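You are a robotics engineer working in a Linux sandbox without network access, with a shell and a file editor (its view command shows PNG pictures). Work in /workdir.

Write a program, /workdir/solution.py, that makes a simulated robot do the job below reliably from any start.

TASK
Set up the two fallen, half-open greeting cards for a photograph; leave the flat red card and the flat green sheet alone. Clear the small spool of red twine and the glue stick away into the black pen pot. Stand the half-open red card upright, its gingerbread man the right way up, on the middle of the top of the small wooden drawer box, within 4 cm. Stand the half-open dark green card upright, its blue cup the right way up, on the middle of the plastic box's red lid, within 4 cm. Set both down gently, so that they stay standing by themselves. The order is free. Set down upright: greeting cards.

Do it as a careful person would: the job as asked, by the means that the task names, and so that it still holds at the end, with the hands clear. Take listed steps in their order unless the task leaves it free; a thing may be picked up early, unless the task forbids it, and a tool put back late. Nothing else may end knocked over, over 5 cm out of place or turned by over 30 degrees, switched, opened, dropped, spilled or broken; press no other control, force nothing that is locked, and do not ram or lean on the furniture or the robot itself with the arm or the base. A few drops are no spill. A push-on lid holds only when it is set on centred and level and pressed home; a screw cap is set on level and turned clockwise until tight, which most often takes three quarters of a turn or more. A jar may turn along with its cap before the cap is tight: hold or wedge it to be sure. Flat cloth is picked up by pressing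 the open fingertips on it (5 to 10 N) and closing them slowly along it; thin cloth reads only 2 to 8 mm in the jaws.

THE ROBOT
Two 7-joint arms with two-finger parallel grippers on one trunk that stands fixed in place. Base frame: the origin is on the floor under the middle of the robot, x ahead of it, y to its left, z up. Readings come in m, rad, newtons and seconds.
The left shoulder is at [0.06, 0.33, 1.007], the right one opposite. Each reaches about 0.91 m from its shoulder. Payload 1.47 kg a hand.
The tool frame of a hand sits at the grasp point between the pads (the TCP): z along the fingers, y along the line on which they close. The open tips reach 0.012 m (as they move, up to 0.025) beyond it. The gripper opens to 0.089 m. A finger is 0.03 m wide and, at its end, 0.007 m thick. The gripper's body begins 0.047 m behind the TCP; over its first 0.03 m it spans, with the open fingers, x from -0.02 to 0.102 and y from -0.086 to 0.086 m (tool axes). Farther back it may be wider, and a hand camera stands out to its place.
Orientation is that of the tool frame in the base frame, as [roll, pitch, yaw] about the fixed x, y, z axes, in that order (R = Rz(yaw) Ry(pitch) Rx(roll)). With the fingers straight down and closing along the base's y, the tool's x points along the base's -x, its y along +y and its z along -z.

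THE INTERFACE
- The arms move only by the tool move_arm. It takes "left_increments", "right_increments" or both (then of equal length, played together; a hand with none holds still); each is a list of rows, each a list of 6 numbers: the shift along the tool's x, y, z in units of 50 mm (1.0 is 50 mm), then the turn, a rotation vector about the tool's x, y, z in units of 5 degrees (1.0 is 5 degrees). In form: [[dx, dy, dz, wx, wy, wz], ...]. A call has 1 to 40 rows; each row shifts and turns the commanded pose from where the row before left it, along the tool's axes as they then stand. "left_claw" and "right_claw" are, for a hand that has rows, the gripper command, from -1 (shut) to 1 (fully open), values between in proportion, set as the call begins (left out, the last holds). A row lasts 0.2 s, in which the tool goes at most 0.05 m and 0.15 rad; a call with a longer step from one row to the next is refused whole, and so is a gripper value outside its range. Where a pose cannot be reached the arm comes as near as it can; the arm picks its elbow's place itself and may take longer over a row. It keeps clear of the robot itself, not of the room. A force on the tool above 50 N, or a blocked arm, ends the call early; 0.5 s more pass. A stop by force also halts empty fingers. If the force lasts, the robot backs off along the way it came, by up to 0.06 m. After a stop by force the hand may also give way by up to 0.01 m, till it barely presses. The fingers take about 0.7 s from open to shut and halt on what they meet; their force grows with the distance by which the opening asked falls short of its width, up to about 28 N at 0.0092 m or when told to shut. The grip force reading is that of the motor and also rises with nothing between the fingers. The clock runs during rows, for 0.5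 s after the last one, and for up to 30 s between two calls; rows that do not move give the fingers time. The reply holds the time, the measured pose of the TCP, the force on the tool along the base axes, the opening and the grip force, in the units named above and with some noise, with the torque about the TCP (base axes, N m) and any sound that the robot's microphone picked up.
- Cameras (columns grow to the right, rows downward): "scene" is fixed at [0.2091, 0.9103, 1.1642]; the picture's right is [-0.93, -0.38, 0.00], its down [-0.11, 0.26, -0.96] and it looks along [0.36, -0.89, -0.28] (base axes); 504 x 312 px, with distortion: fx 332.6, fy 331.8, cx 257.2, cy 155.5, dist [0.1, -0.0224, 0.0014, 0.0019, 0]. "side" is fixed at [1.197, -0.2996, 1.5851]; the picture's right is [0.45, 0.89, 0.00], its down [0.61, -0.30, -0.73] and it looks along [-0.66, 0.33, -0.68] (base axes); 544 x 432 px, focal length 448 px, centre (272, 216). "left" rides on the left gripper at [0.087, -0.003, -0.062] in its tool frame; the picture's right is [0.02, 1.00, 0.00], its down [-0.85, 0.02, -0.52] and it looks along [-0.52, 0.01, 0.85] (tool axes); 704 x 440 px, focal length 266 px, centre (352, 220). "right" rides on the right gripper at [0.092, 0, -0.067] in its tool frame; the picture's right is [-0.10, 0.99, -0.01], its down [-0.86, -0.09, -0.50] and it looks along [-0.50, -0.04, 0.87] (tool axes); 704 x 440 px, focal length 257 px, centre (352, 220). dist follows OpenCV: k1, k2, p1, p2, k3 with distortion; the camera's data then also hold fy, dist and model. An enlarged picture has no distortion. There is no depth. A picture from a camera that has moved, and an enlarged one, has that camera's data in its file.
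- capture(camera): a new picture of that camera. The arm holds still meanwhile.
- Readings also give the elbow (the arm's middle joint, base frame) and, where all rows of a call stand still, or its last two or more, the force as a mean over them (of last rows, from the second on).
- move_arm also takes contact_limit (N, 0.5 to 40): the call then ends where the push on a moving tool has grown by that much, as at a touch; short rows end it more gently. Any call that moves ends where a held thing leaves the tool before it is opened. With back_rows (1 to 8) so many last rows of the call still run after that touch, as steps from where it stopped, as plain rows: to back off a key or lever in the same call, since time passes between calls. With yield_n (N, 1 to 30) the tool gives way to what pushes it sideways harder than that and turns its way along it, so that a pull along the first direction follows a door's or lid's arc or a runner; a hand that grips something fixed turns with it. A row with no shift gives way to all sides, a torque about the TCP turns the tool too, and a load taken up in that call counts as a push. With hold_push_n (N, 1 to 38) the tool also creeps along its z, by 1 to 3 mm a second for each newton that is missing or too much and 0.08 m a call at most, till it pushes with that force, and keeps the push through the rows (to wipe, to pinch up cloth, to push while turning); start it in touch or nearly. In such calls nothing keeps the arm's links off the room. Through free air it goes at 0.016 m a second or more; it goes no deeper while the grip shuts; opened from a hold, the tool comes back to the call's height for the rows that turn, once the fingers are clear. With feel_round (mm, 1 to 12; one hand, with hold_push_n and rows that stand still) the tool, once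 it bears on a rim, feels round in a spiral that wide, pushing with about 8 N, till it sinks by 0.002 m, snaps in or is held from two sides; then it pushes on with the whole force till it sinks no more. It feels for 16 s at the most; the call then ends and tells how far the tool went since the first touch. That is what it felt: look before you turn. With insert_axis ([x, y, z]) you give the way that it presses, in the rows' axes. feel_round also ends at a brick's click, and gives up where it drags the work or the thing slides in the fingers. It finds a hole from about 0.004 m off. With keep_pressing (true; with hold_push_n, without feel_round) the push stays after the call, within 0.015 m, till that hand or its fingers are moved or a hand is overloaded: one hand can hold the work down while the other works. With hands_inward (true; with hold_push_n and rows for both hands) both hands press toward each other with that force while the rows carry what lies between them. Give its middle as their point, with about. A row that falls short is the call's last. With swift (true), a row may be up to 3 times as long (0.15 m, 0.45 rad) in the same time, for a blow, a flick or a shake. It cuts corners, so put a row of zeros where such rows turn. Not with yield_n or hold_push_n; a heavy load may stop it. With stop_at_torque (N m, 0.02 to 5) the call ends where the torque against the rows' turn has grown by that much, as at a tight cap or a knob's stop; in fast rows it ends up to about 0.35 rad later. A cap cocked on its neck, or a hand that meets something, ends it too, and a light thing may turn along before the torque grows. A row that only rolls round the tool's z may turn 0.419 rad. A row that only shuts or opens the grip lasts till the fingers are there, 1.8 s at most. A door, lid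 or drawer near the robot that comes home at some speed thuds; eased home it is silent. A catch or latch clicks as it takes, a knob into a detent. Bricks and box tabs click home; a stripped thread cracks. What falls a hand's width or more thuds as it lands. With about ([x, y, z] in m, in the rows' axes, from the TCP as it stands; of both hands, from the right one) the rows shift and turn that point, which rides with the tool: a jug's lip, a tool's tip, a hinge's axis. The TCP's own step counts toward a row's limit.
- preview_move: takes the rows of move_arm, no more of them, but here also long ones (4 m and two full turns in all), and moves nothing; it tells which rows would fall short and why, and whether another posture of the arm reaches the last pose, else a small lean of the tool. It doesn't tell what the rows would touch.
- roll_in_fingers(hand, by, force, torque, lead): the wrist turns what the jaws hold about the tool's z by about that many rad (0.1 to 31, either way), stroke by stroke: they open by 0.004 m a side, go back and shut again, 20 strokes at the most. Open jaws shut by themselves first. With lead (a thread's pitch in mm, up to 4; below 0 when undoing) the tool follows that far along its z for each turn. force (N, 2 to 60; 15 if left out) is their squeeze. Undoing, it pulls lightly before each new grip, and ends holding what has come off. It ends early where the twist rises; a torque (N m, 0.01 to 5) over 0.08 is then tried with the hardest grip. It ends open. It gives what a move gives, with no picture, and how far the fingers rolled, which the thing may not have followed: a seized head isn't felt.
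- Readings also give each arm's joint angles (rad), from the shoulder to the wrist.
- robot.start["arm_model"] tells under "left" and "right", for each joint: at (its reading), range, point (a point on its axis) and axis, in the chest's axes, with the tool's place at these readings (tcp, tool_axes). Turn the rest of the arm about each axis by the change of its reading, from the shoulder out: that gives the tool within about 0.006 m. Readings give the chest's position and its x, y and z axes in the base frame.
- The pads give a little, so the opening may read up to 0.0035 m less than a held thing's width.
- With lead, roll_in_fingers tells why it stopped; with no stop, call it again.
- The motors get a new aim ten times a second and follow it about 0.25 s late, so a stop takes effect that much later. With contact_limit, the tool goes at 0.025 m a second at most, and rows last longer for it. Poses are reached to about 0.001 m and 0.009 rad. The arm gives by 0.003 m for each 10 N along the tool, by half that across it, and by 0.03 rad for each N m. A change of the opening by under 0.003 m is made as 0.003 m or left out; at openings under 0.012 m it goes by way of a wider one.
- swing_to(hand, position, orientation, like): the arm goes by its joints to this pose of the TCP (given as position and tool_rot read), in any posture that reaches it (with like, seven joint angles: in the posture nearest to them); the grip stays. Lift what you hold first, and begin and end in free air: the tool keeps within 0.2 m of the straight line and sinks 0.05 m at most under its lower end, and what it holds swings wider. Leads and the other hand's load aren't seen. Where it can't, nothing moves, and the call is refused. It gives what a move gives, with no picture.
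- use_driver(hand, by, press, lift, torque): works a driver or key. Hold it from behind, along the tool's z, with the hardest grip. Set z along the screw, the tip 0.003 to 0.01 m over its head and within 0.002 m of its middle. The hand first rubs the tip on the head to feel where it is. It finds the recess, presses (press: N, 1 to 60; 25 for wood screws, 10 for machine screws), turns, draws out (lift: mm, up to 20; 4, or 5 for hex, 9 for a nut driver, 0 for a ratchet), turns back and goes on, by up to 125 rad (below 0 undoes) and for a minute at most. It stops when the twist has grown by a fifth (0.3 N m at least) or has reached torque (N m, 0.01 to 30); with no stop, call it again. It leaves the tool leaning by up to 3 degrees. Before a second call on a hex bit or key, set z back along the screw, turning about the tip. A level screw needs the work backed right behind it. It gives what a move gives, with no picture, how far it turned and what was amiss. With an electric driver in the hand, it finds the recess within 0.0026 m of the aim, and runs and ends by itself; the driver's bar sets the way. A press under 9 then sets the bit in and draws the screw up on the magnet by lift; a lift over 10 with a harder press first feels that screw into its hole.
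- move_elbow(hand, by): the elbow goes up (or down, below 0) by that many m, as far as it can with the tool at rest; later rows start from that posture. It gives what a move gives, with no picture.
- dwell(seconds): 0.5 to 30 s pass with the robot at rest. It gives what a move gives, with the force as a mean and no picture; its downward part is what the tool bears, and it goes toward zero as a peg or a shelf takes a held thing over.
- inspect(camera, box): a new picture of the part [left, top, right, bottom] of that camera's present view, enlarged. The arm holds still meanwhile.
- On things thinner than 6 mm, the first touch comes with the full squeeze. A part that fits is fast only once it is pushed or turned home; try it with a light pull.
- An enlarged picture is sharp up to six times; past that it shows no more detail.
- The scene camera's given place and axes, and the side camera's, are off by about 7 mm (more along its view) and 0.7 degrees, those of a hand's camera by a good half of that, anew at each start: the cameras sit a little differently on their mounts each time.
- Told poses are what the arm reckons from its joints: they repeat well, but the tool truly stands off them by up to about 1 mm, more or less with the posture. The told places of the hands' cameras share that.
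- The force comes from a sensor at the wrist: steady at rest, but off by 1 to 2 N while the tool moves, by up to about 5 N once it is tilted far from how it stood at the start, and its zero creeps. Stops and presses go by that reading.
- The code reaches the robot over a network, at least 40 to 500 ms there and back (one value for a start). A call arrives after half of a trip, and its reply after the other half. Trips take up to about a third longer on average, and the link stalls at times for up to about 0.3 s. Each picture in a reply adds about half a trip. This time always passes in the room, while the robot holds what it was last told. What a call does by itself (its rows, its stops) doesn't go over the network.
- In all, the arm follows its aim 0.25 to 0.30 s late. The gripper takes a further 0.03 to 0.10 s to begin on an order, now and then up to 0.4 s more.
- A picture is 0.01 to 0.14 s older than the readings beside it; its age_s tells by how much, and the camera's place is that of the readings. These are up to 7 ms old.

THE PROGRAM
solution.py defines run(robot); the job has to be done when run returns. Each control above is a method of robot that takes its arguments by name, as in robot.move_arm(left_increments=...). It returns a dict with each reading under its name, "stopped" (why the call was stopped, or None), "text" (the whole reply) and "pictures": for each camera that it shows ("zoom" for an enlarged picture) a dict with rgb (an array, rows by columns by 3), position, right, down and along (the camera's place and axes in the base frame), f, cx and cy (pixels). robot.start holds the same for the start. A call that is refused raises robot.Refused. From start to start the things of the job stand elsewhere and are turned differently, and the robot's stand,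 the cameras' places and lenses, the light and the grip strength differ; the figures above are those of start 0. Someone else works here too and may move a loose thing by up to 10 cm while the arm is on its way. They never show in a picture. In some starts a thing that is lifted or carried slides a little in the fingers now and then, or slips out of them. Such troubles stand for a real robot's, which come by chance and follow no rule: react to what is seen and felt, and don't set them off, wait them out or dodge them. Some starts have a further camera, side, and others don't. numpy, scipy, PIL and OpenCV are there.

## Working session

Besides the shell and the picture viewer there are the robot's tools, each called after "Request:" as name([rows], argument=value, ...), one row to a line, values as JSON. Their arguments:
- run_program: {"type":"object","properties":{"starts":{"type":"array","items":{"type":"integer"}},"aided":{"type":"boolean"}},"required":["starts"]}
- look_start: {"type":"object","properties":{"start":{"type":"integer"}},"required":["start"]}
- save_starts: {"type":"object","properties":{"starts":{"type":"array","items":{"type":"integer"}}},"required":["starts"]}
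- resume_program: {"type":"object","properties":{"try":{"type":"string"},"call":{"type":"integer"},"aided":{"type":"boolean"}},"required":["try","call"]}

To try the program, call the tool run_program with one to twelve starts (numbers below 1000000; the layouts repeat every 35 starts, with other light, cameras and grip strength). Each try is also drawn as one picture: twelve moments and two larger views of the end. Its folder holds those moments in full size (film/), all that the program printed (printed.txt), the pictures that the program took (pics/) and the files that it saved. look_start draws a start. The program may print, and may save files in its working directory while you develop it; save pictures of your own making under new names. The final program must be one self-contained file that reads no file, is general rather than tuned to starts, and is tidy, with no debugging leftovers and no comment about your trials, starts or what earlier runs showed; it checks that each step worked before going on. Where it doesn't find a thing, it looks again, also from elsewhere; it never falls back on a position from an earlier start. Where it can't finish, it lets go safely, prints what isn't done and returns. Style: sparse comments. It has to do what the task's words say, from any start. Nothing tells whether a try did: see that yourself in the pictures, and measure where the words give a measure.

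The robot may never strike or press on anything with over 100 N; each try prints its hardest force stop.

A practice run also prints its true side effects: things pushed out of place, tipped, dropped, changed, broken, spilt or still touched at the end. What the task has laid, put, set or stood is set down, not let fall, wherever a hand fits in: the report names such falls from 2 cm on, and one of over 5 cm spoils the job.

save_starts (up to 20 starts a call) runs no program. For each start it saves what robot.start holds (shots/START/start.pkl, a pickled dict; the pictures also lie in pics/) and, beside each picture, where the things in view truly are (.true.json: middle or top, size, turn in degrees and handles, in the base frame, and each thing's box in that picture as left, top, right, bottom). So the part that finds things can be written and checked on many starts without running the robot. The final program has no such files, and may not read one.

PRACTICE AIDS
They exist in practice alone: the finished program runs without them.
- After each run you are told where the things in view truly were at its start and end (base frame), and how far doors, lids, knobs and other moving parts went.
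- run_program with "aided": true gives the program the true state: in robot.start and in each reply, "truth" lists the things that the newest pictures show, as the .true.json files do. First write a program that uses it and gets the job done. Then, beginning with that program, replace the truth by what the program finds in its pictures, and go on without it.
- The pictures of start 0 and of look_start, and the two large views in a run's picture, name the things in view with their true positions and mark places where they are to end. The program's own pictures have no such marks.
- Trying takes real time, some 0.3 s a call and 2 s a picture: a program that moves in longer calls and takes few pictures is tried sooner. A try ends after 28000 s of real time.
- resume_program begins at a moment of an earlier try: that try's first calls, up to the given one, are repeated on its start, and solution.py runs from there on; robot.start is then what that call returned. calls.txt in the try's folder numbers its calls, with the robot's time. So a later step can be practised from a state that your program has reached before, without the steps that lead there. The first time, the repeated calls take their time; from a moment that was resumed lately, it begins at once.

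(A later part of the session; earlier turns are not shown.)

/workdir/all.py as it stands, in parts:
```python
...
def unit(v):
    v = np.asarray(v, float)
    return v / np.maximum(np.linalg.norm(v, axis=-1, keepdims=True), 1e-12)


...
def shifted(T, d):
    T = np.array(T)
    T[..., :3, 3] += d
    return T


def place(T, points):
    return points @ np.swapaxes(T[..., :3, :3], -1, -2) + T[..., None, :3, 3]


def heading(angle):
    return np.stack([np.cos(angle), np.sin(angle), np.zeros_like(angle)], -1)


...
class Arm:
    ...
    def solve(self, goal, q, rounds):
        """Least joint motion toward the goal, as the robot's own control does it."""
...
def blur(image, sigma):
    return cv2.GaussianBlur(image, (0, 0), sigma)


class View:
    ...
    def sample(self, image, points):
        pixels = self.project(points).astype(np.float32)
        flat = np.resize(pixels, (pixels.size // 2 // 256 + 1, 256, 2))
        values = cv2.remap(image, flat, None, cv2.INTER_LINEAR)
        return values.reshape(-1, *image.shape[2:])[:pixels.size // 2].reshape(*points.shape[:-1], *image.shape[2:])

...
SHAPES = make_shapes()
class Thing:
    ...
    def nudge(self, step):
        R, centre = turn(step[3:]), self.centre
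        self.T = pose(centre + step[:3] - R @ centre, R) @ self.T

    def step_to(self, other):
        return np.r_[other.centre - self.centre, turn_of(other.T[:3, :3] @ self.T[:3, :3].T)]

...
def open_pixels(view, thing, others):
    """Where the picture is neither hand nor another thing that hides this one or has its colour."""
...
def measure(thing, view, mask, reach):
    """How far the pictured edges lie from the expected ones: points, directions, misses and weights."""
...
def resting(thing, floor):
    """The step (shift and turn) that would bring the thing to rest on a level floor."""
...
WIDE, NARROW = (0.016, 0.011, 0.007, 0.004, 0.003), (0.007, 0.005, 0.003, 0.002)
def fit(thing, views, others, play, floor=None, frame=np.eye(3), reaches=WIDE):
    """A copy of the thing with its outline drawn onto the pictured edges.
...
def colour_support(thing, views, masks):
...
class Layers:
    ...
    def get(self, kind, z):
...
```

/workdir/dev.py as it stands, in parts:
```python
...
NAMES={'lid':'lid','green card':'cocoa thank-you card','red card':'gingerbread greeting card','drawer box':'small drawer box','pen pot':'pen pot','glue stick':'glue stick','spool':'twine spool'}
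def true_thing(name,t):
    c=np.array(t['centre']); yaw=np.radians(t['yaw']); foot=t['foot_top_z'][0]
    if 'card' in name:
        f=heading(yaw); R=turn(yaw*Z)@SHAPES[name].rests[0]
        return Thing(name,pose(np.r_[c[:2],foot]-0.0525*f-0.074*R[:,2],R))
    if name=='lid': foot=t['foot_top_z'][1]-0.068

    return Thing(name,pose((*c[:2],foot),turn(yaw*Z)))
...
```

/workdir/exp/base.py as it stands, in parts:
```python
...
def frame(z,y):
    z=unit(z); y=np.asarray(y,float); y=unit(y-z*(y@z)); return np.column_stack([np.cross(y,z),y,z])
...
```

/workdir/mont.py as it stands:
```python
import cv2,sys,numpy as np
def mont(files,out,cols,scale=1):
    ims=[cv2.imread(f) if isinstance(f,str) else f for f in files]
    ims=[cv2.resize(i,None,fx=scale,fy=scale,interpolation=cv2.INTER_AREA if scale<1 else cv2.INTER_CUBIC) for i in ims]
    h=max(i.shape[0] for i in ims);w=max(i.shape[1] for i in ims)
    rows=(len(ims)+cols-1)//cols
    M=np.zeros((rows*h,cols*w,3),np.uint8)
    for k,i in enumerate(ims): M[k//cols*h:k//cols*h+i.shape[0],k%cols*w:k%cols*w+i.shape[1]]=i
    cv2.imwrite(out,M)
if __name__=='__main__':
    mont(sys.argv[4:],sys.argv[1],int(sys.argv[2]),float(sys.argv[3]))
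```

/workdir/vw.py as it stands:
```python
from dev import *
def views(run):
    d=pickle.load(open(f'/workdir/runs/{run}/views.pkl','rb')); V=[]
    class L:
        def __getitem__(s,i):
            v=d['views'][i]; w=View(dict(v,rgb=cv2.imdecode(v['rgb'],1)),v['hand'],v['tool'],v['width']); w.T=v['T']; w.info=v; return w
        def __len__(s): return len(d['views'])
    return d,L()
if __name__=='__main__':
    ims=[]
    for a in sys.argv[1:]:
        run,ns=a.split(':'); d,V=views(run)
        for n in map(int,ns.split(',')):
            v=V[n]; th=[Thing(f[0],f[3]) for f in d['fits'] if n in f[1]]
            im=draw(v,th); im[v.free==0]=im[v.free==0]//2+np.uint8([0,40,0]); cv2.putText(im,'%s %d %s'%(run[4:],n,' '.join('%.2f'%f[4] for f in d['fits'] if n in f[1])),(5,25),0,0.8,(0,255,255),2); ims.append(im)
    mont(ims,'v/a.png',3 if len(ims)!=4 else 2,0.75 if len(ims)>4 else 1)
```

```bash
cd /workdir && cat > bench.py <<'EOF'
from vw import *
import os
def cases(runs):
    out=[]
    for run in runs:
        d,V=views(run); seen=set(); cache={}
        for name,ns,T0,T1,sc in d['fits']:
            if (name,tuple(ns)) in seen: continue
            seen.add((name,tuple(ns)))
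            vs=[cache.setdefault(n,None) or cache.__setitem__(n,V[n]) or cache[n] for n in ns]; info=vs[-1].info
            t=info['truth'].get(NAMES[name]); held=name in info['held']; th=Thing(name,T1)
            if not t or 'centre' not in t: continue
            c=np.array(t['centre'])-(0,0,0.025*(name=='lid')); good=np.linalg.norm(th.centre-c)<(0.025 if 'card' in name else 0.015)
            if good and not held and 'card' not in name and t.get('tilt',0)==0: th=true_thing(name,t)
            others=[] if held else [Thing(n,T) for n,T in {**info['things'],**info['held']}.items() if n!=name]
            out.append((run,name,ns,vs,th,others,held,good))
    return out
def bench(C,names=None):
    rng=np.random.default_rng(0); R={}
    for run,name,ns,vs,th,others,held,good in C:
        if names and name not in names: continue
        kind='held' if held else {1:'one',2:'two',3:'three'}.get(len(ns),'all')
        r=R.setdefault((name,kind),dict(t=[],f=[],e=[],ts=[],fs=[],who=[]))
        tilt=0.1 if 'card' in name else 0.01
        play=(0.006,0.006,0.0005,0.005,0.005,0.08) if kind=='one' else (0.01,0.01,0.004,tilt,tilt,0.2)
        if held: play=(0.002,0.002,0.002,0.02,0.02,0.02)
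        if good:
            for k in range(2):
                d=rng.normal(size=3)*((0.001,)*3 if held else (0.003,0.003,0.003*(kind!='one')))
                f=fit(Thing(name,shifted(th.T,d)),vs,others,play,reaches=NARROW)
                r['t'].append(f.support); r['ts'].append(f.score); r['e'].append(np.linalg.norm(f.centre-th.centre)*1e3); r['who'].append((run[4:],ns[0]))
        if not held:
            for k in range(4):
                f=fit(Thing(name,shifted(th.T,rng.uniform(0.02,0.09)*heading(rng.uniform(0,7))*(good or k>0))),vs,others,play,reaches=NARROW)
                if not good or np.linalg.norm(f.centre-th.centre)>0.012: r['f'].append(f.support); r['fs'].append(f.score)
    for k in sorted(R):
        r=R[k]; p=lambda a,q:' '.join('%.2f'%x for x in np.percentile(a,q)) if len(a) else '-'
        print('%-11s%-6s n%3d sup %s | false %s || score %s | false %s || err %s'%(*k,len(r['t']),p(r['t'],(0,10,50)),p(r['f'],(90,98,100)),p(r['ts'],(0,10,50)),p(r['fs'],(90,98,100)),p(r['e'],(50,90,100))), r['who'][np.argmin(r['t'])] if r['t'] else '')
if __name__=='__main__':
    t0=time.time(); C=cases(sys.argv[1:]); bench(C); print(time.time()-t0)
EOF
python bench.py 016_start2 016_start4 019_start1 019_start3 019_start5 019_start6 019_start7 019_start8
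```

```text
drawer box all    n 12 sup 0.24 0.36 0.39 | false 0.22 0.26 0.27 || score 0.24 0.36 0.39 | false 0.22 0.26 0.27 || err 1.68 4.03 6.43 ('start7', 75)
drawer box one    n 18 sup 0.00 0.00 0.47 | false 0.19 0.28 0.30 || score 0.00 0.00 0.47 | false 0.19 0.28 0.30 || err 1.68 4.73 5.02 ('start1', 37)
drawer box three  n  2 sup 0.35 0.36 0.39 | false 0.13 0.13 0.13 || score 0.35 0.36 0.39 | false 0.13 0.13 0.13 || err 3.79 4.61 4.81 ('start1', 39)
drawer box two    n 18 sup 0.30 0.31 0.42 | false 0.27 0.37 0.42 || score 0.30 0.31 0.42 | false 0.27 0.37 0.42 || err 2.19 4.15 6.12 ('start4', 18)
glue stick held   n 32 sup 0.20 0.42 0.48 | false - || score 0.13 0.15 0.42 | false - || err 1.11 2.40 2.79 ('start1', 28)
glue stick one    n 54 sup 0.17 0.49 0.56 | false 0.22 0.31 0.41 || score 0.09 0.19 0.51 | false 0.08 0.16 0.26 || err 1.18 2.83 6.52 ('start1', 26)
glue stick two    n 34 sup 0.20 0.30 0.62 | false 0.33 0.38 0.41 || score 0.17 0.25 0.48 | false 0.19 0.28 0.33 || err 2.01 6.76 8.74 ('start8', 32)
green card all    n 12 sup 0.46 0.46 0.51 | false 0.16 0.20 0.22 || score 0.33 0.36 0.45 | false 0.07 0.12 0.12 || err 2.05 3.39 4.22 ('start1', 87)
green card held   n 68 sup 0.26 0.60 0.64 | false - || score 0.26 0.60 0.64 | false - || err 1.20 2.09 3.06 ('start8', 56)
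green card one    n 50 sup 0.21 0.60 0.69 | false 0.46 0.53 0.63 || score 0.19 0.56 0.69 | false 0.41 0.53 0.63 || err 0.53 3.16 7.79 ('start4', 72)
green card two    n 40 sup 0.32 0.61 0.75 | false 0.29 0.43 0.47 || score 0.32 0.61 0.75 | false 0.19 0.43 0.47 || err 0.88 4.62 8.22 ('start7', 14)
lid        all    n 12 sup 0.50 0.51 0.59 | false 0.15 0.19 0.22 || score 0.50 0.51 0.59 | false 0.14 0.15 0.15 || err 1.58 1.96 3.64 ('start1', 87)
lid        one    n 20 sup 0.00 0.00 0.26 | false 0.10 0.12 0.14 || score 0.00 0.00 0.24 | false 0.06 0.12 0.14 || err 2.17 4.89 6.30 ('start2', 65)
lid        three  n  2 sup 0.50 0.50 0.51 | false 0.11 0.12 0.12 || score 0.50 0.50 0.51 | false 0.11 0.12 0.12 || err 1.46 1.80 1.89 ('start7', 64)
lid        two    n 20 sup 0.36 0.48 0.66 | false 0.19 0.36 0.37 || score 0.36 0.48 0.66 | false 0.19 0.36 0.37 || err 1.49 5.50 6.89 ('start8', 12)
pen pot    all    n 10 sup 0.66 0.66 0.72 | false 0.31 0.35 0.35 || score 0.60 0.60 0.71 | false 0.16 0.22 0.23 || err 1.19 1.51 1.57 ('start1', 87)
pen pot    one    n 34 sup 0.33 0.45 0.63 | false 0.41 0.50 0.59 || score 0.23 0.34 0.60 | false 0.24 0.44 0.53 || err 1.25 3.96 5.95 ('start3', 39)
pen pot    three  n  4 sup 0.64 0.64 0.65 | false 0.34 0.40 0.41 || score 0.62 0.62 0.63 | false 0.22 0.27 0.29 || err 1.98 4.07 4.73 ('start5', 72)
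pen pot    two    n 24 sup 0.39 0.44 0.60 | false 0.51 0.58 0.59 || score 0.38 0.43 0.59 | false 0.41 0.49 0.50 || err 2.60 5.26 9.49 ('start5', 75)
red card   all    n 12 sup 0.43 0.50 0.59 | false 0.18 0.26 0.27 || score 0.35 0.47 0.59 | false 0.10 0.20 0.22 || err 0.66 3.65 5.59 ('start3', 67)
red card   held   n 64 sup 0.30 0.62 0.66 | false - || score 0.30 0.61 0.66 | false - || err 1.22 2.24 3.47 ('start2', 45)
red card   one    n 48 sup 0.53 0.67 0.73 | false 0.41 0.53 0.59 || score 0.48 0.57 0.73 | false 0.41 0.53 0.59 || err 0.46 2.31 6.98 ('start6', 57)
red card   three  n  0 sup - | false 0.15 0.16 0.16 || score - | false 0.14 0.15 0.16 || err - 
red card   two    n 36 sup 0.37 0.65 0.80 | false 0.27 0.38 0.51 || score 0.27 0.62 0.80 | false 0.20 0.38 0.51 || err 0.51 3.79 7.83 ('start1', 48)
spool      held   n 52 sup 0.23 0.30 0.49 | false - || score 0.20 0.26 0.48 | false - || err 1.09 2.12 2.75 ('start5', 57)
spool      one    n 56 sup 0.12 0.28 0.50 | false 0.17 0.24 0.25 || score 0.07 0.18 0.31 | false 0.08 0.11 0.12 || err 0.91 2.97 7.19 ('start5', 67)
spool      three  n  8 sup 0.23 0.23 0.30 | false 0.23 0.25 0.26 || score 0.23 0.23 0.30 | false 0.02 0.06 0.08 || err 4.57 5.35 5.80 ('start3', 42)
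spool      two    n 46 sup 0.23 0.34 0.53 | false 0.25 0.29 0.32 || score 0.05 0.26 0.44 | false 0.02 0.11 0.18 || err 2.43 5.99 9.55 ('start4', 46)
21.214954376220703
```

```bash
cd /workdir && cat > t16.py <<'EOF'
import bench as B
from bench import *
import dev
G=dev.__dict__
def blurred(view,sigma):
    k=int(np.clip(np.round(np.log2(max(sigma,0.1)/0.7)),0,3)); c=view.__dict__.setdefault('_b',{})
    if k not in c: c[k]=blur(view.rgb,0.7*2**k)
    return c[k]
P=dict(blur=0.5,tan=0.0015,absbg=True,vote=True)
def scan(thing, view, mask, reach):
    rows = thing.shape.outline
    eye = (view.eye - thing.T[:3, 3]) @ thing.T[:3, :3]
    sight = unit(eye - rows[:, :3])
    first, second = (sight * rows[:, 6:9]).sum(1), (sight * rows[:, 9:12]).sum(1)
    rim, out = first * second < 0, np.cross(rows[:, 3:6], sight)
    shown = (rim | (np.minimum(first, second) > 0.1) & (rows[:, 12] > 0)) & (np.linalg.norm(out, axis=1) > 0.25)
    rows, rim, out = rows[shown], rim[shown], unit(out[shown])
    out *= np.sign((out * (rows[:, 6:9] + rows[:, 9:12])).sum(1))[:, None]
    points, out, along = place(thing.T, rows[:, :3]), out @ thing.T[:3, :3].T, rows[:,3:6]@thing.T[:3,:3].T
    pixel = np.abs((points - view.eye) @ view.T[:3, 2]) / view.f
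    offsets = np.maximum(reach / 7, 0.7 * pixel)[:, None] * np.arange(-8, 9)
    probes = points[:, None] + offsets[..., None] * out[:, None]
    seen = view.sample(mask, probes[:, 4:13:4]).all(1)
    if not seen.any():
        return None
    inside = view.sample(view.free, probes[seen]) > 0
    im=blurred(view,P['blur']*reach/7/np.median(pixel[seen]))
    rgb = view.sample(im, probes[seen]+P['tan']*np.arange(-2,3)[:,None,None,None]*along[seen,None]).mean(0)
    drop = (rgb[:, :-2] - rgb[:, 2:]) / (rgb.mean(1, keepdims=True) + 15)
    strength = np.linalg.norm(drop, axis=2)
    if thing.shape.tint is not None:
        strength = np.where(rim[seen, None], drop @ thing.shape.tint, 0.5 * strength)
    G['_abs']=np.abs(strength)
    return points[seen], out[seen], offsets[seen, 1:-1], np.maximum(strength,0) * inside[:, :-2] * inside[:, 2:], pixel[seen]
def outline_support(thing, views, masks):
    support, count = 0.0, 8.0
    for view,mask in zip(views,masks):
        scanned=scan(thing, view, mask, 0.005)
        if scanned is None: continue
        on, around = scanned[3][:, 6:9].max(1), np.median(G['_abs'] if P['absbg'] else scanned[3], axis=1)
        support += np.maximum(0, (on - around) / (on + around + 0.04)).sum()
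        count += len(on)
    return support / count
def vote(thing,views,masks,play,frame,reach):
    S=[s for s in (scan(thing,v,m,reach) for v,m in zip(views,masks)) if s]
    if not S: return np.zeros(3)
    _,out,offsets,strength,_=map(np.concatenate,zip(*S))
    g=np.stack(np.meshgrid(*[np.arange(-6,7)*reach/7]*3),-1).reshape(-1,3); far=np.linalg.norm(g/play,axis=1)
    k=(far<2.5)&(np.linalg.norm(g,axis=1)<reach); g=g[k]@frame.T
    at=np.clip(np.round(g@out.T/(offsets[:,1]-offsets[:,0])).astype(int)+7,0,14)
    clear=strength/(strength+0.15)
    return g[np.argmax(clear[np.arange(len(out)),at].mean(1)*(1-0.02*far[k]**2))]
def fit(thing, views, others, play, floor=None, frame=np.eye(3), reaches=WIDE):
    new, masks = Thing(thing.name, thing.T), [open_pixels(view, thing, others) for view in views]
    both = np.kron(np.eye(2), frame)
    prior = both @ np.diag(np.array(play) ** -2.0) @ both.T
    if P['vote']:
        new.T=shifted(new.T,vote(new,views,masks,np.array(play[:3]),frame,0.012))
        if reaches is NARROW: reaches=P.get('narrow',NARROW)
    for reach in reaches:
        points, out, miss, weight = map(np.concatenate, zip(*(measure(new, v, m, reach) for v, m in zip(views, masks))))
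        J, step = np.hstack([out, np.cross(points - new.centre, out)]), np.zeros(6)
        aim = new.step_to(thing) if floor is None else resting(new, floor)
        for _ in range(4):
            w = 0.1 * weight / (1 + ((miss - J @ step) / (0.25 * reach)) ** 2)
            step = np.linalg.solve((J.T * w) @ J + prior, (J.T * w) @ miss + prior @ aim)
        new.nudge(step)
    new.support = outline_support(new, views, masks)
    new.score = new.support * colour_support(new, views, masks)
    return new
G['scan']=scan; B.fit=fit
C=cases('016_start2 016_start4 019_start1 019_start3 019_start5 019_start6 019_start7 019_start8'.split())
for a in sys.argv[2:]:
    P.update(eval('dict(%s)'%a)); print(P); t0=time.time(); bench(C,[n for n in SHAPES if sys.argv[1]=='all' or n[:3] in sys.argv[1]]); print(time.time()-t0)
EOF
python t16.py pen,spo,glu "vote=False" "vote=True" "blur=1.0"
```

```text
{'blur': 0.5, 'tan': 0.0015, 'absbg': True, 'vote': False}
glue stick held   n 32 sup 0.21 0.31 0.44 | false - || score 0.08 0.18 0.35 | false - || err 1.34 2.05 3.10 ('start8', 29)
glue stick one    n 54 sup 0.09 0.26 0.50 | false 0.18 0.34 0.36 || score 0.05 0.15 0.45 | false 0.06 0.15 0.17 || err 1.37 4.18 11.87 ('start7', 26)
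glue stick two    n 34 sup 0.13 0.23 0.61 | false 0.22 0.28 0.31 || score 0.12 0.20 0.47 | false 0.13 0.19 0.23 || err 2.48 6.61 8.20 ('start4', 22)
pen pot    all    n 10 sup 0.41 0.41 0.48 | false 0.11 0.12 0.13 || score 0.37 0.39 0.47 | false 0.06 0.08 0.08 || err 1.31 2.17 2.44 ('start1', 87)
pen pot    one    n 34 sup 0.12 0.24 0.40 | false 0.12 0.15 0.18 || score 0.02 0.15 0.38 | false 0.08 0.13 0.16 || err 1.10 3.68 6.92 ('start1', 29)
pen pot    three  n  4 sup 0.18 0.26 0.45 | false 0.14 0.15 0.15 || score 0.18 0.25 0.44 | false 0.12 0.12 0.13 || err 3.36 5.50 5.82 ('start5', 72)
pen pot    two    n 24 sup 0.13 0.29 0.39 | false 0.15 0.16 0.18 || score 0.13 0.28 0.39 | false 0.13 0.14 0.16 || err 1.67 4.03 7.19 ('start4', 20)
spool      held   n 52 sup 0.19 0.28 0.45 | false - || score 0.16 0.22 0.43 | false - || err 1.28 2.11 3.81 ('start5', 57)
spool      one    n 56 sup 0.13 0.21 0.45 | false 0.12 0.16 0.20 || score 0.08 0.12 0.28 | false 0.05 0.08 0.09 || err 1.06 4.73 8.02 ('start2', 35)
spool      three  n  8 sup 0.13 0.19 0.33 | false 0.20 0.25 0.27 || score 0.13 0.19 0.33 | false 0.02 0.06 0.09 || err 2.97 8.06 9.97 ('start7', 42)
spool      two    n 46 sup 0.15 0.25 0.55 | false 0.21 0.25 0.29 || score 0.00 0.12 0.46 | false 0.02 0.08 0.10 || err 2.32 6.50 7.95 ('start7', 45)
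8.604544878005981
{'blur': 0.5, 'tan': 0.0015, 'absbg': True, 'vote': True}
glue stick held   n 32 sup 0.21 0.31 0.44 | false - || score 0.08 0.18 0.35 | false - || err 1.31 2.06 2.98 ('start8', 29)
glue stick one    n 54 sup 0.42 0.47 0.53 | false 0.27 0.35 0.37 || score 0.07 0.31 0.48 | false 0.06 0.17 0.29 || err 0.91 2.76 3.61 ('start2', 26)
glue stick two    n 34 sup 0.53 0.57 0.63 | false 0.28 0.32 0.34 || score 0.39 0.44 0.50 | false 0.16 0.24 0.31 || err 1.88 3.34 6.36 ('start2', 32)
pen pot    all    n 10 sup 0.41 0.41 0.48 | false 0.12 0.30 0.42 || score 0.37 0.39 0.47 | false 0.11 0.28 0.42 || err 1.28 2.16 2.43 ('start1', 87)
pen pot    one    n 34 sup 0.17 0.30 0.41 | false 0.13 0.16 0.17 || score 0.14 0.17 0.40 | false 0.08 0.14 0.16 || err 1.18 2.00 4.18 ('start7', 39)
pen pot    three  n  4 sup 0.38 0.40 0.45 | false 0.15 0.16 0.16 || score 0.37 0.39 0.44 | false 0.12 0.13 0.13 || err 3.27 5.33 5.60 ('start5', 72)
pen pot    two    n 24 sup 0.36 0.37 0.43 | false 0.16 0.18 0.21 || score 0.36 0.37 0.43 | false 0.13 0.15 0.19 || err 1.17 2.82 3.73 ('start4', 20)
spool      held   n 52 sup 0.19 0.28 0.45 | false - || score 0.16 0.23 0.43 | false - || err 1.28 2.09 3.81 ('start5', 57)
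spool      one    n 56 sup 0.19 0.38 0.46 | false 0.11 0.18 0.20 || score 0.12 0.23 0.28 | false 0.05 0.07 0.09 || err 0.74 1.78 4.74 ('start5', 67)
spool      three  n  8 sup 0.21 0.24 0.33 | false 0.19 0.24 0.27 || score 0.21 0.23 0.33 | false 0.03 0.07 0.08 || err 2.59 8.05 10.19 ('start6', 42)
spool      two    n 46 sup 0.47 0.53 0.57 | false 0.24 0.32 0.50 || score 0.34 0.40 0.54 | false 0.02 0.11 0.50 || err 1.71 3.69 7.60 ('start4', 24)
7.9040374755859375
{'blur': 1.0, 'tan': 0.0015, 'absbg': True, 'vote': True}
glue stick held   n 32 sup 0.19 0.28 0.40 | false - || score 0.08 0.16 0.31 | false - || err 1.37 2.13 3.14 ('start8', 29)
glue stick one    n 54 sup 0.18 0.35 0.42 | false 0.22 0.33 0.34 || score 0.05 0.24 0.38 | false 0.06 0.16 0.27 || err 0.93 2.89 3.67 ('start3', 28)
glue stick two    n 34 sup 0.47 0.49 0.55 | false 0.24 0.26 0.30 || score 0.33 0.37 0.44 | false 0.13 0.20 0.28 || err 1.93 3.38 6.41 ('start2', 32)
pen pot    all    n 10 sup 0.41 0.41 0.48 | false 0.12 0.21 0.26 || score 0.37 0.39 0.47 | false 0.11 0.19 0.26 || err 1.28 2.16 2.43 ('start1', 87)
pen pot    one    n 34 sup 0.14 0.24 0.34 | false 0.11 0.15 0.16 || score 0.11 0.14 0.32 | false 0.07 0.14 0.14 || err 1.07 2.02 4.38 ('start7', 39)
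pen pot    three  n  4 sup 0.38 0.40 0.45 | false 0.15 0.16 0.16 || score 0.37 0.39 0.44 | false 0.12 0.13 0.13 || err 3.27 5.33 5.60 ('start5', 72)
pen pot    two    n 24 sup 0.32 0.33 0.37 | false 0.14 0.15 0.19 || score 0.32 0.33 0.36 | false 0.12 0.13 0.18 || err 1.25 2.93 3.77 ('start5', 120)
spool      held   n 52 sup 0.16 0.24 0.40 | false - || score 0.14 0.20 0.38 | false - || err 1.29 2.17 3.74 ('start5', 57)
spool      one    n 56 sup 0.20 0.29 0.36 | false 0.09 0.15 0.19 || score 0.12 0.17 0.22 | false 0.04 0.06 0.08 || err 0.75 1.79 4.36 ('start5', 67)
spool      three  n  8 sup 0.20 0.23 0.33 | false 0.19 0.24 0.27 || score 0.20 0.23 0.33 | false 0.02 0.07 0.09 || err 2.59 8.14 10.47 ('start6', 42)
spool      two    n 46 sup 0.40 0.44 0.50 | false 0.21 0.25 0.58 || score 0.31 0.36 0.45 | false 0.03 0.12 0.58 || err 1.75 3.73 7.66 ('start4', 24)
8.24786114692688
```

```bash
cd /workdir && python t16.py pen,spo,glu "blur=0.3,narrow=(0.004,0.003,0.002)" "tan=0.001" "tan=0.002" | cut -c1-170;  python t16.py lid,dra,red,gre "blur=0.3,narrow=(0.004,0.003,0.002)" | cut -c1-170
```

```text
{'blur': 0.3, 'tan': 0.0015, 'absbg': True, 'vote': True, 'narrow': (0.004, 0.003, 0.002)}
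glue stick held   n 32 sup 0.21 0.30 0.45 | false - || score 0.08 0.19 0.36 | false - || err 1.34 2.09 3.05 ('start8', 29)
glue stick one    n 54 sup 0.47 0.50 0.56 | false 0.30 0.36 0.37 || score 0.07 0.33 0.50 | false 0.07 0.18 0.30 || err 0.91 2.73 3.58 ('start2', 26)
glue stick two    n 34 sup 0.56 0.59 0.65 | false 0.29 0.33 0.35 || score 0.40 0.45 0.51 | false 0.17 0.25 0.32 || err 1.88 3.45 6.37 ('start2', 32)
pen pot    all    n 10 sup 0.41 0.41 0.48 | false 0.13 0.15 0.16 || score 0.37 0.39 0.47 | false 0.08 0.12 0.13 || err 1.30 2.20 2.44 ('start1', 87)
pen pot    one    n 34 sup 0.20 0.34 0.45 | false 0.14 0.19 0.21 || score 0.16 0.20 0.43 | false 0.10 0.17 0.18 || err 1.21 2.04 4.17 ('start7', 39)
pen pot    three  n  4 sup 0.38 0.40 0.45 | false 0.15 0.16 0.16 || score 0.37 0.39 0.44 | false 0.11 0.12 0.13 || err 3.28 5.33 5.63 ('start5', 72)
pen pot    two    n 24 sup 0.36 0.39 0.45 | false 0.17 0.19 0.20 || score 0.36 0.38 0.44 | false 0.14 0.17 0.18 || err 1.24 2.58 3.67 ('start4', 20)
spool      held   n 52 sup 0.19 0.28 0.45 | false - || score 0.16 0.23 0.44 | false - || err 1.28 2.06 3.79 ('start5', 57)
spool      one    n 56 sup 0.18 0.42 0.50 | false 0.12 0.17 0.22 || score 0.11 0.26 0.31 | false 0.06 0.07 0.09 || err 0.76 2.08 4.50 ('start5', 67)
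spool      three  n  8 sup 0.21 0.24 0.33 | false 0.19 0.24 0.27 || score 0.20 0.23 0.33 | false 0.03 0.07 0.08 || err 2.59 8.06 10.31 ('start6', 42)
spool      two    n 46 sup 0.44 0.53 0.59 | false 0.26 0.34 0.44 || score 0.34 0.41 0.53 | false 0.03 0.11 0.44 || err 1.77 3.99 7.60 ('start1', 85)
10.186101913452148
{'blur': 0.3, 'tan': 0.001, 'absbg': True, 'vote': True, 'narrow': (0.004, 0.003, 0.002)}
glue stick held   n 32 sup 0.22 0.32 0.46 | false - || score 0.09 0.18 0.37 | false - || err 1.29 2.06 2.96 ('start8', 29)
glue stick one    n 54 sup 0.28 0.50 0.55 | false 0.30 0.37 0.38 || score 0.08 0.32 0.50 | false 0.07 0.17 0.30 || err 0.91 2.78 8.64 ('start3', 28)
glue stick two    n 34 sup 0.57 0.60 0.66 | false 0.30 0.36 0.37 || score 0.41 0.46 0.51 | false 0.20 0.30 0.35 || err 1.84 3.22 6.40 ('start2', 32)
pen pot    all    n 10 sup 0.41 0.41 0.48 | false 0.13 0.16 0.17 || score 0.37 0.39 0.47 | false 0.09 0.13 0.14 || err 1.30 2.19 2.43 ('start1', 87)
pen pot    one    n 34 sup 0.17 0.33 0.45 | false 0.15 0.17 0.19 || score 0.15 0.17 0.42 | false 0.10 0.15 0.17 || err 1.30 2.04 4.29 ('start1', 29)
pen pot    three  n  4 sup 0.38 0.40 0.45 | false 0.15 0.17 0.17 || score 0.37 0.39 0.44 | false 0.12 0.13 0.13 || err 3.26 5.33 5.62 ('start5', 72)
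pen pot    two    n 24 sup 0.37 0.39 0.45 | false 0.18 0.22 0.22 || score 0.36 0.39 0.44 | false 0.16 0.18 0.20 || err 1.22 2.94 3.72 ('start4', 20)
spool      held   n 52 sup 0.20 0.26 0.46 | false - || score 0.17 0.21 0.43 | false - || err 1.26 2.04 3.80 ('start5', 57)
spool      one    n 56 sup 0.20 0.44 0.50 | false 0.12 0.17 0.23 || score 0.12 0.27 0.32 | false 0.06 0.07 0.08 || err 0.74 1.78 4.76 ('start5', 67)
spool      three  n  8 sup 0.22 0.24 0.33 | false 0.19 0.24 0.26 || score 0.20 0.23 0.33 | false 0.02 0.07 0.09 || err 2.65 8.10 10.50 ('start6', 42)
spool      two    n 46 sup 0.44 0.53 0.59 | false 0.26 0.34 0.50 || score 0.32 0.42 0.54 | false 0.03 0.12 0.50 || err 1.77 3.93 7.58 ('start1', 85)
6.214125633239746
{'blur': 0.3, 'tan': 0.002, 'absbg': True, 'vote': True, 'narrow': (0.004, 0.003, 0.002)}
glue stick held   n 32 sup 0.25 0.28 0.43 | false - || score 0.08 0.17 0.34 | false - || err 1.32 2.13 3.09 ('start8', 29)
glue stick one    n 54 sup 0.44 0.49 0.54 | false 0.28 0.36 0.37 || score 0.07 0.32 0.49 | false 0.08 0.18 0.30 || err 0.95 2.78 3.69 ('start2', 26)
glue stick two    n 34 sup 0.56 0.57 0.64 | false 0.27 0.32 0.35 || score 0.39 0.45 0.50 | false 0.17 0.23 0.32 || err 2.05 3.60 6.33 ('start1', 22)
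pen pot    all    n 10 sup 0.41 0.41 0.48 | false 0.13 0.15 0.16 || score 0.37 0.39 0.47 | false 0.08 0.12 0.13 || err 1.32 2.20 2.42 ('start1', 87)
pen pot    one    n 34 sup 0.20 0.34 0.45 | false 0.15 0.18 0.19 || score 0.16 0.19 0.43 | false 0.11 0.15 0.17 || err 1.19 2.04 4.42 ('start1', 29)
pen pot    three  n  4 sup 0.38 0.40 0.45 | false 0.14 0.15 0.16 || score 0.36 0.39 0.44 | false 0.11 0.12 0.12 || err 3.28 5.35 5.64 ('start5', 72)
pen pot    two    n 24 sup 0.36 0.39 0.45 | false 0.17 0.18 0.18 || score 0.36 0.39 0.44 | false 0.14 0.16 0.16 || err 1.36 3.12 3.78 ('start4', 20)
spool      held   n 52 sup 0.19 0.26 0.44 | false - || score 0.16 0.20 0.42 | false - || err 1.28 2.03 3.73 ('start5', 57)
spool      one    n 56 sup 0.18 0.41 0.49 | false 0.12 0.17 0.25 || score 0.11 0.26 0.31 | false 0.05 0.08 0.09 || err 0.83 2.05 4.40 ('start5', 67)
spool      three  n  8 sup 0.20 0.24 0.34 | false 0.19 0.23 0.26 || score 0.17 0.22 0.34 | false 0.02 0.07 0.09 || err 2.58 8.21 10.83 ('start6', 42)
spool      two    n 46 sup 0.46 0.52 0.58 | false 0.26 0.33 0.47 || score 0.33 0.40 0.52 | false 0.03 0.12 0.47 || err 1.84 3.76 7.67 ('start1', 85)
6.220829486846924
{'blur': 0.3, 'tan': 0.0015, 'absbg': True, 'vote': True, 'narrow': (0.004, 0.003, 0.002)}
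drawer box all    n 12 sup 0.36 0.36 0.41 | false 0.25 0.26 0.26 || score 0.36 0.36 0.41 | false 0.25 0.26 0.26 || err 1.28 2.54 3.81 ('start1', 87)
drawer box one    n 18 sup 0.00 0.00 0.48 | false 0.22 0.36 0.42 || score 0.00 0.00 0.48 | false 0.19 0.36 0.42 || err 1.51 3.55 6.20 ('start1', 37)
drawer box three  n  2 sup 0.45 0.45 0.45 | false 0.15 0.15 0.15 || score 0.45 0.45 0.45 | false 0.15 0.15 0.15 || err 1.32 1.33 1.33 ('start1', 39)
drawer box two    n 18 sup 0.32 0.38 0.48 | false 0.32 0.38 0.39 || score 0.32 0.38 0.48 | false 0.32 0.38 0.39 || err 2.19 3.35 3.41 ('start1', 18)
green card all    n 12 sup 0.39 0.39 0.43 | false 0.13 0.14 0.14 || score 0.35 0.35 0.38 | false 0.07 0.10 0.11 || err 0.83 2.50 2.72 ('start1', 87)
green card held   n 68 sup 0.18 0.53 0.56 | false - || score 0.18 0.53 0.56 | false - || err 1.17 2.03 3.54 ('start2', 63)
green card one    n 50 sup 0.03 0.49 0.64 | false 0.26 0.42 0.49 || score 0.03 0.47 0.64 | false 0.25 0.42 0.49 || err 0.63 3.64 9.93 ('start4', 71)
green card two    n 40 sup 0.56 0.61 0.69 | false 0.34 0.44 0.46 || score 0.48 0.60 0.69 | false 0.32 0.44 0.46 || err 0.71 3.63 6.42 ('start6', 73)
lid        all    n 12 sup 0.48 0.48 0.53 | false 0.16 0.26 0.28 || score 0.48 0.48 0.53 | false 0.12 0.26 0.28 || err 1.52 4.18 6.92 ('start1', 87)
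lid        one    n 20 sup 0.00 0.00 0.23 | false 0.03 0.03 0.03 || score 0.00 0.00 0.15 | false 0.02 0.02 0.02 || err 2.40 6.00 8.75 ('start2', 65)
lid        three  n  2 sup 0.48 0.48 0.48 | false 0.14 0.18 0.19 || score 0.48 0.48 0.48 | false 0.14 0.18 0.19 || err 1.16 1.55 1.64 ('start7', 64)
lid        two    n 20 sup 0.59 0.59 0.64 | false 0.30 0.40 0.41 || score 0.59 0.59 0.64 | false 0.30 0.40 0.41 || err 0.89 3.41 4.54 ('start6', 12)
red card   all    n 12 sup 0.32 0.33 0.43 | false 0.16 0.20 0.20 || score 0.29 0.30 0.41 | false 0.10 0.14 0.16 || err 0.45 1.01 1.69 ('start1', 87)
red card   held   n 64 sup 0.38 0.53 0.58 | false - || score 0.38 0.53 0.58 | false - || err 1.27 2.03 2.48 ('start1', 46)
red card   one    n 48 sup 0.30 0.59 0.69 | false 0.44 0.50 0.56 || score 0.30 0.51 0.69 | false 0.39 0.50 0.56 || err 0.39 2.79 8.11 ('start3', 48)
red card   three  n  0 sup - | false 0.14 0.14 0.14 || score - | false 0.14 0.14 0.14 || err - 
red card   two    n 36 sup 0.61 0.68 0.75 | false 0.20 0.46 0.48 || score 0.61 0.68 0.75 | false 0.18 0.46 0.48 || err 0.33 1.17 3.47 ('start5', 16)
14.975593090057373
```

```bash
cd /workdir && python - <<'EOF'
s=open('t16.py').read()
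s=s.replace("def vote(","""def outline_support(thing, views, masks):
    outs,vals=[np.zeros((0,3))],[np.zeros(0)]
    for view,mask in zip(views,masks):
        scanned=scan(thing, view, mask, 0.005)
        if scanned is None: continue
        on, around = scanned[3][:, 6:9].max(1), np.median(G['_abs'], axis=1)
        vals.append(np.maximum(0, (on - around) / (on + around + 0.04))); outs.append(scanned[1])
    out,val=np.vstack(outs),np.concatenate(vals); mean=val.sum()/(len(val)+P.get('n0',8))
    if not P.get('k'): return mean
    k=P['k']*len(val)+2
    return min(mean,np.linalg.eigvals(np.linalg.solve(out.T@out+k*np.eye(3),(out.T*val)@out+k*mean*np.eye(3))).real.min())
def vote(""")
s=s.replace("P=dict(blur=0.5,tan=0.0015,absbg=True,vote=True)","P=dict(blur=0.3,tan=0.0015,absbg=True,vote=True,narrow=(0.004,0.003,0.002))")
open('t16.py','w').write(s)
EOF
python t16.py all "k=0.02,n0=5" | cut -c1-170 | grep -v three
```

```text
Still running in the background as job /tmp/bash_jobs.1000/970e54693d62 (pid 4111).
```

```bash
ps aux | grep t16 | head -3; free -m; cat /tmp/bash_jobs.1000/970e54693d62/stderr | tail -5
```

```text
agent     4137  9.0  0.0   4320  2048 ?        S    05:43   0:00 grep t16
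               total        used        free      shared  buff/cache   available
Mem:            3984        3900          83          13          45          83
Swap:              0           0           0
```

```bash
kill -- -$(cat /tmp/bash_jobs.1000/970e54693d62/pid); cd /workdir && python - <<'EOF'
s=open('bench.py').read()
s=s.replace("    out=[]\n","").replace("out.append((run,name,ns,vs,th,others,held,good))\n    return out","yield run,name,ns,vs,th,others,held,good")
open('bench.py','w').write(s)
s=open('t16.py').read()
s=s.replace("C=cases('016","C=lambda:cases('016").replace("bench(C,","bench(C(),")
open('t16.py','w').write(s)
EOF
timeout 300 python t16.py all "k=0.02,n0=5" | cut -c1-170 | grep -v three
```

```text
{'blur': 0.3, 'tan': 0.0015, 'absbg': True, 'vote': True, 'narrow': (0.004, 0.003, 0.002), 'k': 0.02, 'n0': 5}
drawer box all    n 12 sup 0.33 0.34 0.36 | false 0.16 0.17 0.18 || score 0.33 0.34 0.36 | false 0.16 0.17 0.18 || err 1.46 2.08 2.21 ('start3', 67)
drawer box one    n 18 sup 0.00 0.00 0.53 | false 0.13 0.17 0.18 || score 0.00 0.00 0.53 | false 0.13 0.17 0.18 || err 1.65 4.71 4.79 ('start1', 37)
drawer box two    n 18 sup 0.26 0.32 0.40 | false 0.20 0.25 0.26 || score 0.26 0.32 0.40 | false 0.20 0.25 0.26 || err 1.70 3.19 3.46 ('start3', 18)
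glue stick held   n 32 sup 0.19 0.40 0.52 | false - || score 0.12 0.17 0.42 | false - || err 1.09 2.44 2.81 ('start1', 28)
glue stick one    n 54 sup 0.46 0.51 0.59 | false 0.17 0.22 0.29 || score 0.07 0.29 0.55 | false 0.06 0.10 0.16 || err 1.03 2.58 3.38 ('start4', 33)
glue stick two    n 34 sup 0.26 0.53 0.65 | false 0.28 0.31 0.38 || score 0.18 0.41 0.52 | false 0.15 0.20 0.27 || err 1.66 3.79 6.85 ('start6', 22)
green card all    n 12 sup 0.29 0.37 0.42 | false 0.06 0.08 0.09 || score 0.29 0.31 0.35 | false 0.03 0.03 0.03 || err 2.25 2.53 3.60 ('start5', 105)
green card held   n 68 sup 0.13 0.54 0.61 | false - || score 0.13 0.54 0.61 | false - || err 1.20 2.12 3.06 ('start8', 56)
green card one    n 50 sup 0.06 0.47 0.67 | false 0.17 0.25 0.62 || score 0.03 0.44 0.67 | false 0.16 0.25 0.62 || err 0.56 3.00 7.20 ('start7', 59)
green card two    n 40 sup 0.15 0.40 0.71 | false 0.10 0.14 0.20 || score 0.15 0.39 0.71 | false 0.09 0.12 0.13 || err 0.83 3.76 7.32 ('start7', 14)
lid        all    n 12 sup 0.42 0.42 0.47 | false 0.05 0.06 0.08 || score 0.42 0.42 0.47 | false 0.04 0.06 0.08 || err 1.61 1.92 3.64 ('start1', 87)
lid        one    n 20 sup 0.00 0.00 0.28 | false 0.03 0.07 0.08 || score 0.00 0.00 0.10 | false 0.02 0.04 0.04 || err 2.13 5.05 6.26 ('start2', 65)
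lid        two    n 20 sup 0.16 0.26 0.46 | false 0.08 0.09 0.10 || score 0.16 0.26 0.46 | false 0.08 0.09 0.10 || err 1.43 4.93 6.43 ('start8', 12)
pen pot    all    n 10 sup 0.33 0.34 0.43 | false 0.11 0.11 0.12 || score 0.30 0.31 0.42 | false 0.06 0.08 0.09 || err 1.16 1.45 1.57 ('start1', 87)
pen pot    one    n 34 sup 0.20 0.31 0.37 | false 0.11 0.14 0.20 || score 0.12 0.20 0.35 | false 0.08 0.11 0.18 || err 1.22 2.31 4.05 ('start7', 39)
pen pot    two    n 24 sup 0.21 0.32 0.40 | false 0.14 0.17 0.17 || score 0.20 0.31 0.39 | false 0.12 0.15 0.15 || err 1.30 2.79 4.54 ('start5', 120)
red card   all    n 12 sup 0.21 0.26 0.36 | false 0.08 0.10 0.11 || score 0.17 0.24 0.36 | false 0.05 0.07 0.09 || err 0.76 3.16 5.26 ('start3', 67)
red card   held   n 64 sup 0.04 0.53 0.64 | false - || score 0.04 0.53 0.64 | false - || err 1.22 2.23 3.50 ('start2', 45)
red card   one    n 48 sup 0.15 0.60 0.70 | false 0.17 0.23 0.49 || score 0.15 0.49 0.70 | false 0.17 0.22 0.49 || err 0.45 2.36 7.03 ('start6', 57)
red card   two    n 36 sup 0.20 0.51 0.74 | false 0.09 0.12 0.19 || score 0.19 0.51 0.74 | false 0.08 0.11 0.12 || err 0.51 2.89 3.51 ('start3', 79)
spool      held   n 52 sup 0.12 0.33 0.50 | false - || score 0.11 0.30 0.48 | false - || err 1.07 2.22 2.73 ('start5', 57)
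spool      one    n 56 sup 0.07 0.45 0.52 | false 0.13 0.17 0.30 || score 0.04 0.26 0.34 | false 0.05 0.08 0.10 || err 0.73 2.01 6.19 ('start5', 67)
spool      two    n 46 sup 0.16 0.45 0.60 | false 0.22 0.27 0.29 || score 0.13 0.34 0.50 | false 0.03 0.08 0.16 || err 1.92 4.98 7.99 ('start4', 24)
23.994760990142822
```

```bash
cd /workdir && cat > t17.py <<'EOF'
import sys; sys.argv=sys.argv[:1]+['all']
exec(open('t16.py').read())
P.update(k=0.02,n0=5)
rng=np.random.default_rng(1)
for run,name,ns,vs,th,others,held,good in cases(['019_start7','019_start8']):
    if len(ns)==2 and ns[0] in (12,14,16,18,24):
        tilt=0.1 if 'card' in name else 0.01
        for k in range(6):
            d=rng.normal(size=3)*0.003; t=Thing(name,shifted(th.T,d)); play=(0.01,0.01,0.004,tilt,tilt,0.2)
            v=vote(t,vs,[open_pixels(v,t,others) for v in vs],np.array(play[:3]),np.eye(3),0.012)
            f=fit(t,vs,others,play,reaches=NARROW)
            print(run,name,(d*1e3).round(1),'after vote',((d+v)*1e3).round(1),'end',(th.step_to(f)*np.repeat([1e3,57.3],3)).round(1),'%.2f'%f.support)
EOF
timeout 300 python t17.py
```

```text
019_start7 lid [1.  2.5 1. ] after vote [-0.7  0.8  2.7] end [0.  0.7 1.4 0.  0.  0.2] 0.44
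019_start7 lid [-3.9  2.7  1.3] after vote [-0.5  1.   1.3] end [-0.   0.8  1.5  0.   0.   0.2] 0.43
019_start7 lid [-1.6  1.7  1.1] after vote [0.1 0.  1.1] end [-0.   0.7  1.4  0.   0.   0.2] 0.44
019_start7 lid [0.9 0.1 1.6] after vote [-0.8  1.8  1.6] end [0.  0.6 1.5 0.  0.  0.2] 0.44
019_start7 lid [-2.2 -0.5 -1.4] after vote [-0.5  1.2  2. ] end [ 0.   0.1  0.5 -0.   0.   0.1] 0.45
019_start7 lid [ 1.8  0.1 -0.9] after vote [ 0.1 -1.6 -0.9] end [0.1 0.2 0.8 0.  0.  0.1] 0.44
019_start7 green card [-2.3 -0.8  0. ] after vote [-0.6 -0.8  0. ] end [-0.1  0.  -0.1 -0.1 -0.   0. ] 0.76
019_start7 green card [-0.8  3.9  3. ] after vote [-0.8  0.5 -2.1] end [ 0.1  0.   0.3 -0.  -0.   0. ] 0.76
019_start7 green card [-8.1 -5.7 -0.5] after vote [ 0.4 -0.5 -0.5] end [-0.1 -0.  -0.2 -0.1  0.   0. ] 0.76
019_start7 green card [-1.3  0.6  0.7] after vote [ 0.4  0.6 -1.1] end [-0.   0.  -0.  -0.1 -0.   0. ] 0.76
019_start7 green card [ 6.4 -3.3 -1.1] after vote [-0.5  0.1 -1.1] end [-0.  -0.  -0.2 -0.1 -0.   0. ] 0.76
019_start7 green card [6.1 1.9 2. ] after vote [-0.7  0.2  0.3] end [ 0.1  0.   0.2 -0.  -0.1  0. ] 0.76
019_start7 red card [-1.5 -4.9  0.5] after vote [0.2 0.2 0.5] end [-0. -0. -0.  0. -0.  0.] 0.77
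019_start7 red card [ 0.3 -3.7 -2. ] after vote [ 0.3 -0.3 -0.3] end [-0.  -0.  -0.2  0.1 -0.   0. ] 0.77
019_start7 red card [-0.2 -2.8 -0.3] after vote [-0.2 -1.1 -0.3] end [-0.  -0.  -0.1  0.  -0.   0. ] 0.77
019_start7 red card [ 0.3  0.1 -1.5] after vote [ 0.3  0.1 -1.5] end [-0.   0.  -0.2  0.1 -0.   0. ] 0.77
019_start7 red card [1.8 2.7 1. ] after vote [ 0.1 -0.8  1. ] end [ 0.  0.  0.  0.  0. -0.] 0.77
019_start7 red card [-2.5  2.2 -1.5] after vote [-0.7  0.5 -1.5] end [-0.1  0.  -0.2  0.1 -0.   0. ] 0.77
019_start7 drawer box [ 2.6 -3.2  2.7] after vote [-0.8  0.2  1. ] end [ 0.6 -0.2  0.4  0.   0.  -0.1] 0.58
019_start7 drawer box [-0.1 -3.7 -0.9] after vote [ 1.7 -0.3 -0.9] end [ 1.2 -0.4 -0.5  0.  -0.1 -0.1] 0.61
019_start7 drawer box [ 0.2  0.8 -2.9] after vote [ 1.9  0.8 -1.2] end [ 1.5 -0.4 -1.1 -0.  -0.1 -0.2] 0.62
019_start7 drawer box [-3.3  0.6 -1.4] after vote [ 0.1  0.6 -1.4] end [ 0.7 -0.1 -0.1  0.   0.  -0.1] 0.57
019_start7 drawer box [ 0.7  2.3 -4.9] after vote [ 0.7  0.6 -1.5] end [ 0.9 -0.2 -0.7  0.   0.  -0.2] 0.56
019_start7 drawer box [ 0.8  3.7 -0.9] after vote [ 0.8  0.2 -0.9] end [ 0.7 -0.1 -0.1  0.   0.  -0.1] 0.57
019_start7 spool [-2.4  2.3  0.8] after vote [ 1.   0.5 -1. ] end [-0.   0.1  0.1  0.  -0.   0.1] 0.60
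019_start7 spool [ 2.7 -1.  -4.4] after vote [-0.7  0.7 -1. ] end [-0.1  0.  -0.6  0.  -0.   0.1] 0.60
019_start7 spool [-0.3 -1.3  2.3] after vote [-0.3  0.4  0.6] end [-0.   0.1  0.3 -0.   0.   0.1] 0.60
019_start7 spool [ 0.6 -4.9 -3.6] after vote [ 0.6  0.3 -1.9] end [-0.1 -0.  -0.5 -0.  -0.   0.1] 0.60
019_start7 spool [ 2.7  2.  -1.9] after vote [-0.8  0.3 -1.9] end [-0.   0.1 -0.2  0.  -0.   0.1] 0.60
019_start7 spool [-0.   1.3  1.4] after vote [-0.  -0.4 -0.3] end [-0.   0.1  0.2  0.  -0.   0.1] 0.60
019_start8 lid [ 2.6  0.8 -0.3] after vote [ 0.9  0.8 -0.3] end [ 0.4  0.3 -0.6  0.   0.   0.3] 0.50
019_start8 lid [-0.8  3.2 -6.8] after vote [ 0.9 -0.3 -3.3] end [ 0.5 -1.4 -3.4 -0.  -0.   0. ] 0.38
019_start8 lid [-0.4  0.1 -4.3] after vote [ 1.3  0.1 -2.6] end [ 0.4 -0.3 -1.4  0.  -0.   0.3] 0.49
019_start8 lid [ 1.  -2.   2.6] after vote [ 1.  -0.2 -0.8] end [0.3 0.3 0.2 0.  0.  0.5] 0.49
019_start8 lid [-0.4  2.   3.7] after vote [-0.4  0.3  0.2] end [0.3 0.7 1.  0.  0.  0.6] 0.46
019_start8 lid [ 1.1 -2.6 -4.5] after vote [-0.6  0.8 -1.1] end [ 0.4 -0.7 -1.8 -0.  -0.   0.3] 0.47
019_start8 green card [ 5.3 -0.3 -2.1] after vote [ 0.1 -0.3 -0.4] end [ 0.  0. -0. -0. -0.  0.] 0.75
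019_start8 green card [ 0.4 -0.6  2.6] after vote [ 0.4 -0.6  0.8] end [ 0.2 -0.1  0.7  0.1 -0.1 -0.1] 0.75
019_start8 green card [ 0.1  0.  -2.1] after vote [0.1 0.  1.3] end [-0.   0.  -0.1 -0.  -0.   0. ] 0.75
019_start8 green card [ 1.4 -3.1  2. ] after vote [-0.3  0.3  0.3] end [ 0.2 -0.1  0.6  0.  -0.1 -0. ] 0.75
019_start8 green card [ 4.6 -4.6 -7.4] after vote [-0.6 -1.1 -0.5] end [-1.8  1.5 -4.3 -0.5  0.6  0.1] 0.14
019_start8 green card [ 1.9  7.6 -3. ] after vote [0.1 0.8 0.4] end [-0.1  0.2 -0.3  0.   0.  -0. ] 0.75
019_start8 red card [-3.8  1.8 -2.5] after vote [-0.3  0.1 -0.8] end [-0.   0.  -0.1  0.   0.   0. ] 0.81
019_start8 red card [-1.5 -1.   1.6] after vote [ 0.2 -1.   1.6] end [-0.  -0.2  0.4 -0.1  0.1  0. ] 0.81
019_start8 red card [-1.2  0.8 -0.5] after vote [ 0.5 -0.9 -0.5] end [-0.  -0.   0.1 -0.   0.   0. ] 0.81
019_start8 red card [-2.5 -1.  -2.9] after vote [-0.8  0.8  0.6] end [-0.   0.  -0.1  0.   0.   0. ] 0.81
019_start8 red card [ 0.  -3.4 -3.3] after vote [0.  0.1 0.1] end [-0.   0.  -0.1  0.  -0.   0. ] 0.81
019_start8 red card [ 4.4 -0.2 -0.2] after vote [ 0.9 -0.2 -0.2] end [ 0.1 -0.   0.2 -0.  -0.   0. ] 0.81
019_start8 drawer box [ 1.5 -1.3 -0.7] after vote [-1.9  2.2 -0.7] end [-1.4  1.1 -1.3 -0.1 -0.1  0.3] 0.49
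019_start8 drawer box [ 1.3  0.8 -3.5] after vote [-0.4  0.8 -1.8] end [-1.3  1.3 -1.8 -0.  -0.1  0.3] 0.49
019_start8 drawer box [ 2.5 -1.8 -3.2] after vote [-0.9  1.7 -3.2] end [-1.3  1.4 -2.  -0.  -0.1  0.3] 0.48
019_start8 drawer box [-2.7 -1.2  4.9] after vote [-2.7  0.5 -0.3] end [-3.7  0.5  2.5  0.  -0.   0.2] 0.32
019_start8 drawer box [-3.5  0.5 -6.4] after vote [-1.8  0.5 -1.3] end [-1.1  1.7 -3.3 -0.  -0.1  0.2] 0.46
019_start8 drawer box [-0.   2.7 -0.7] after vote [-1.7  1.  -0.7] end [-1.4  1.2 -1.3 -0.1 -0.1  0.3] 0.50
019_start8 spool [-1.9  0.7  2.1] after vote [ 1.5 -1.   0.4] end [ 1.  -0.4  1.5 -0.   0.   0. ] 0.61
019_start8 spool [2.  5.9 0.6] after vote [ 2.  -0.9  0.6] end [ 1.1 -0.3  1.2 -0.  -0.   0.1] 0.61
019_start8 spool [-1.8 -0.4 -0.2] after vote [ 1.7 -0.4 -0.2] end [ 1.  -0.4  1.  -0.   0.   0. ] 0.61
019_start8 spool [ 0.3 -0.1  0.5] after vote [ 0.3 -0.1  0.5] end [ 1.  -0.4  1.2 -0.  -0.   0. ] 0.60
019_start8 spool [-5.   2.5 -1.7] after vote [ 0.1 -0.9  1.7] end [ 0.5  0.   0.2  0.   0.  -0.1] 0.53
019_start8 spool [-3.5  1.9  4. ] after vote [1.6 0.2 0.5] end [ 1.  -0.5  1.9 -0.  -0.   0. ] 0.61
```

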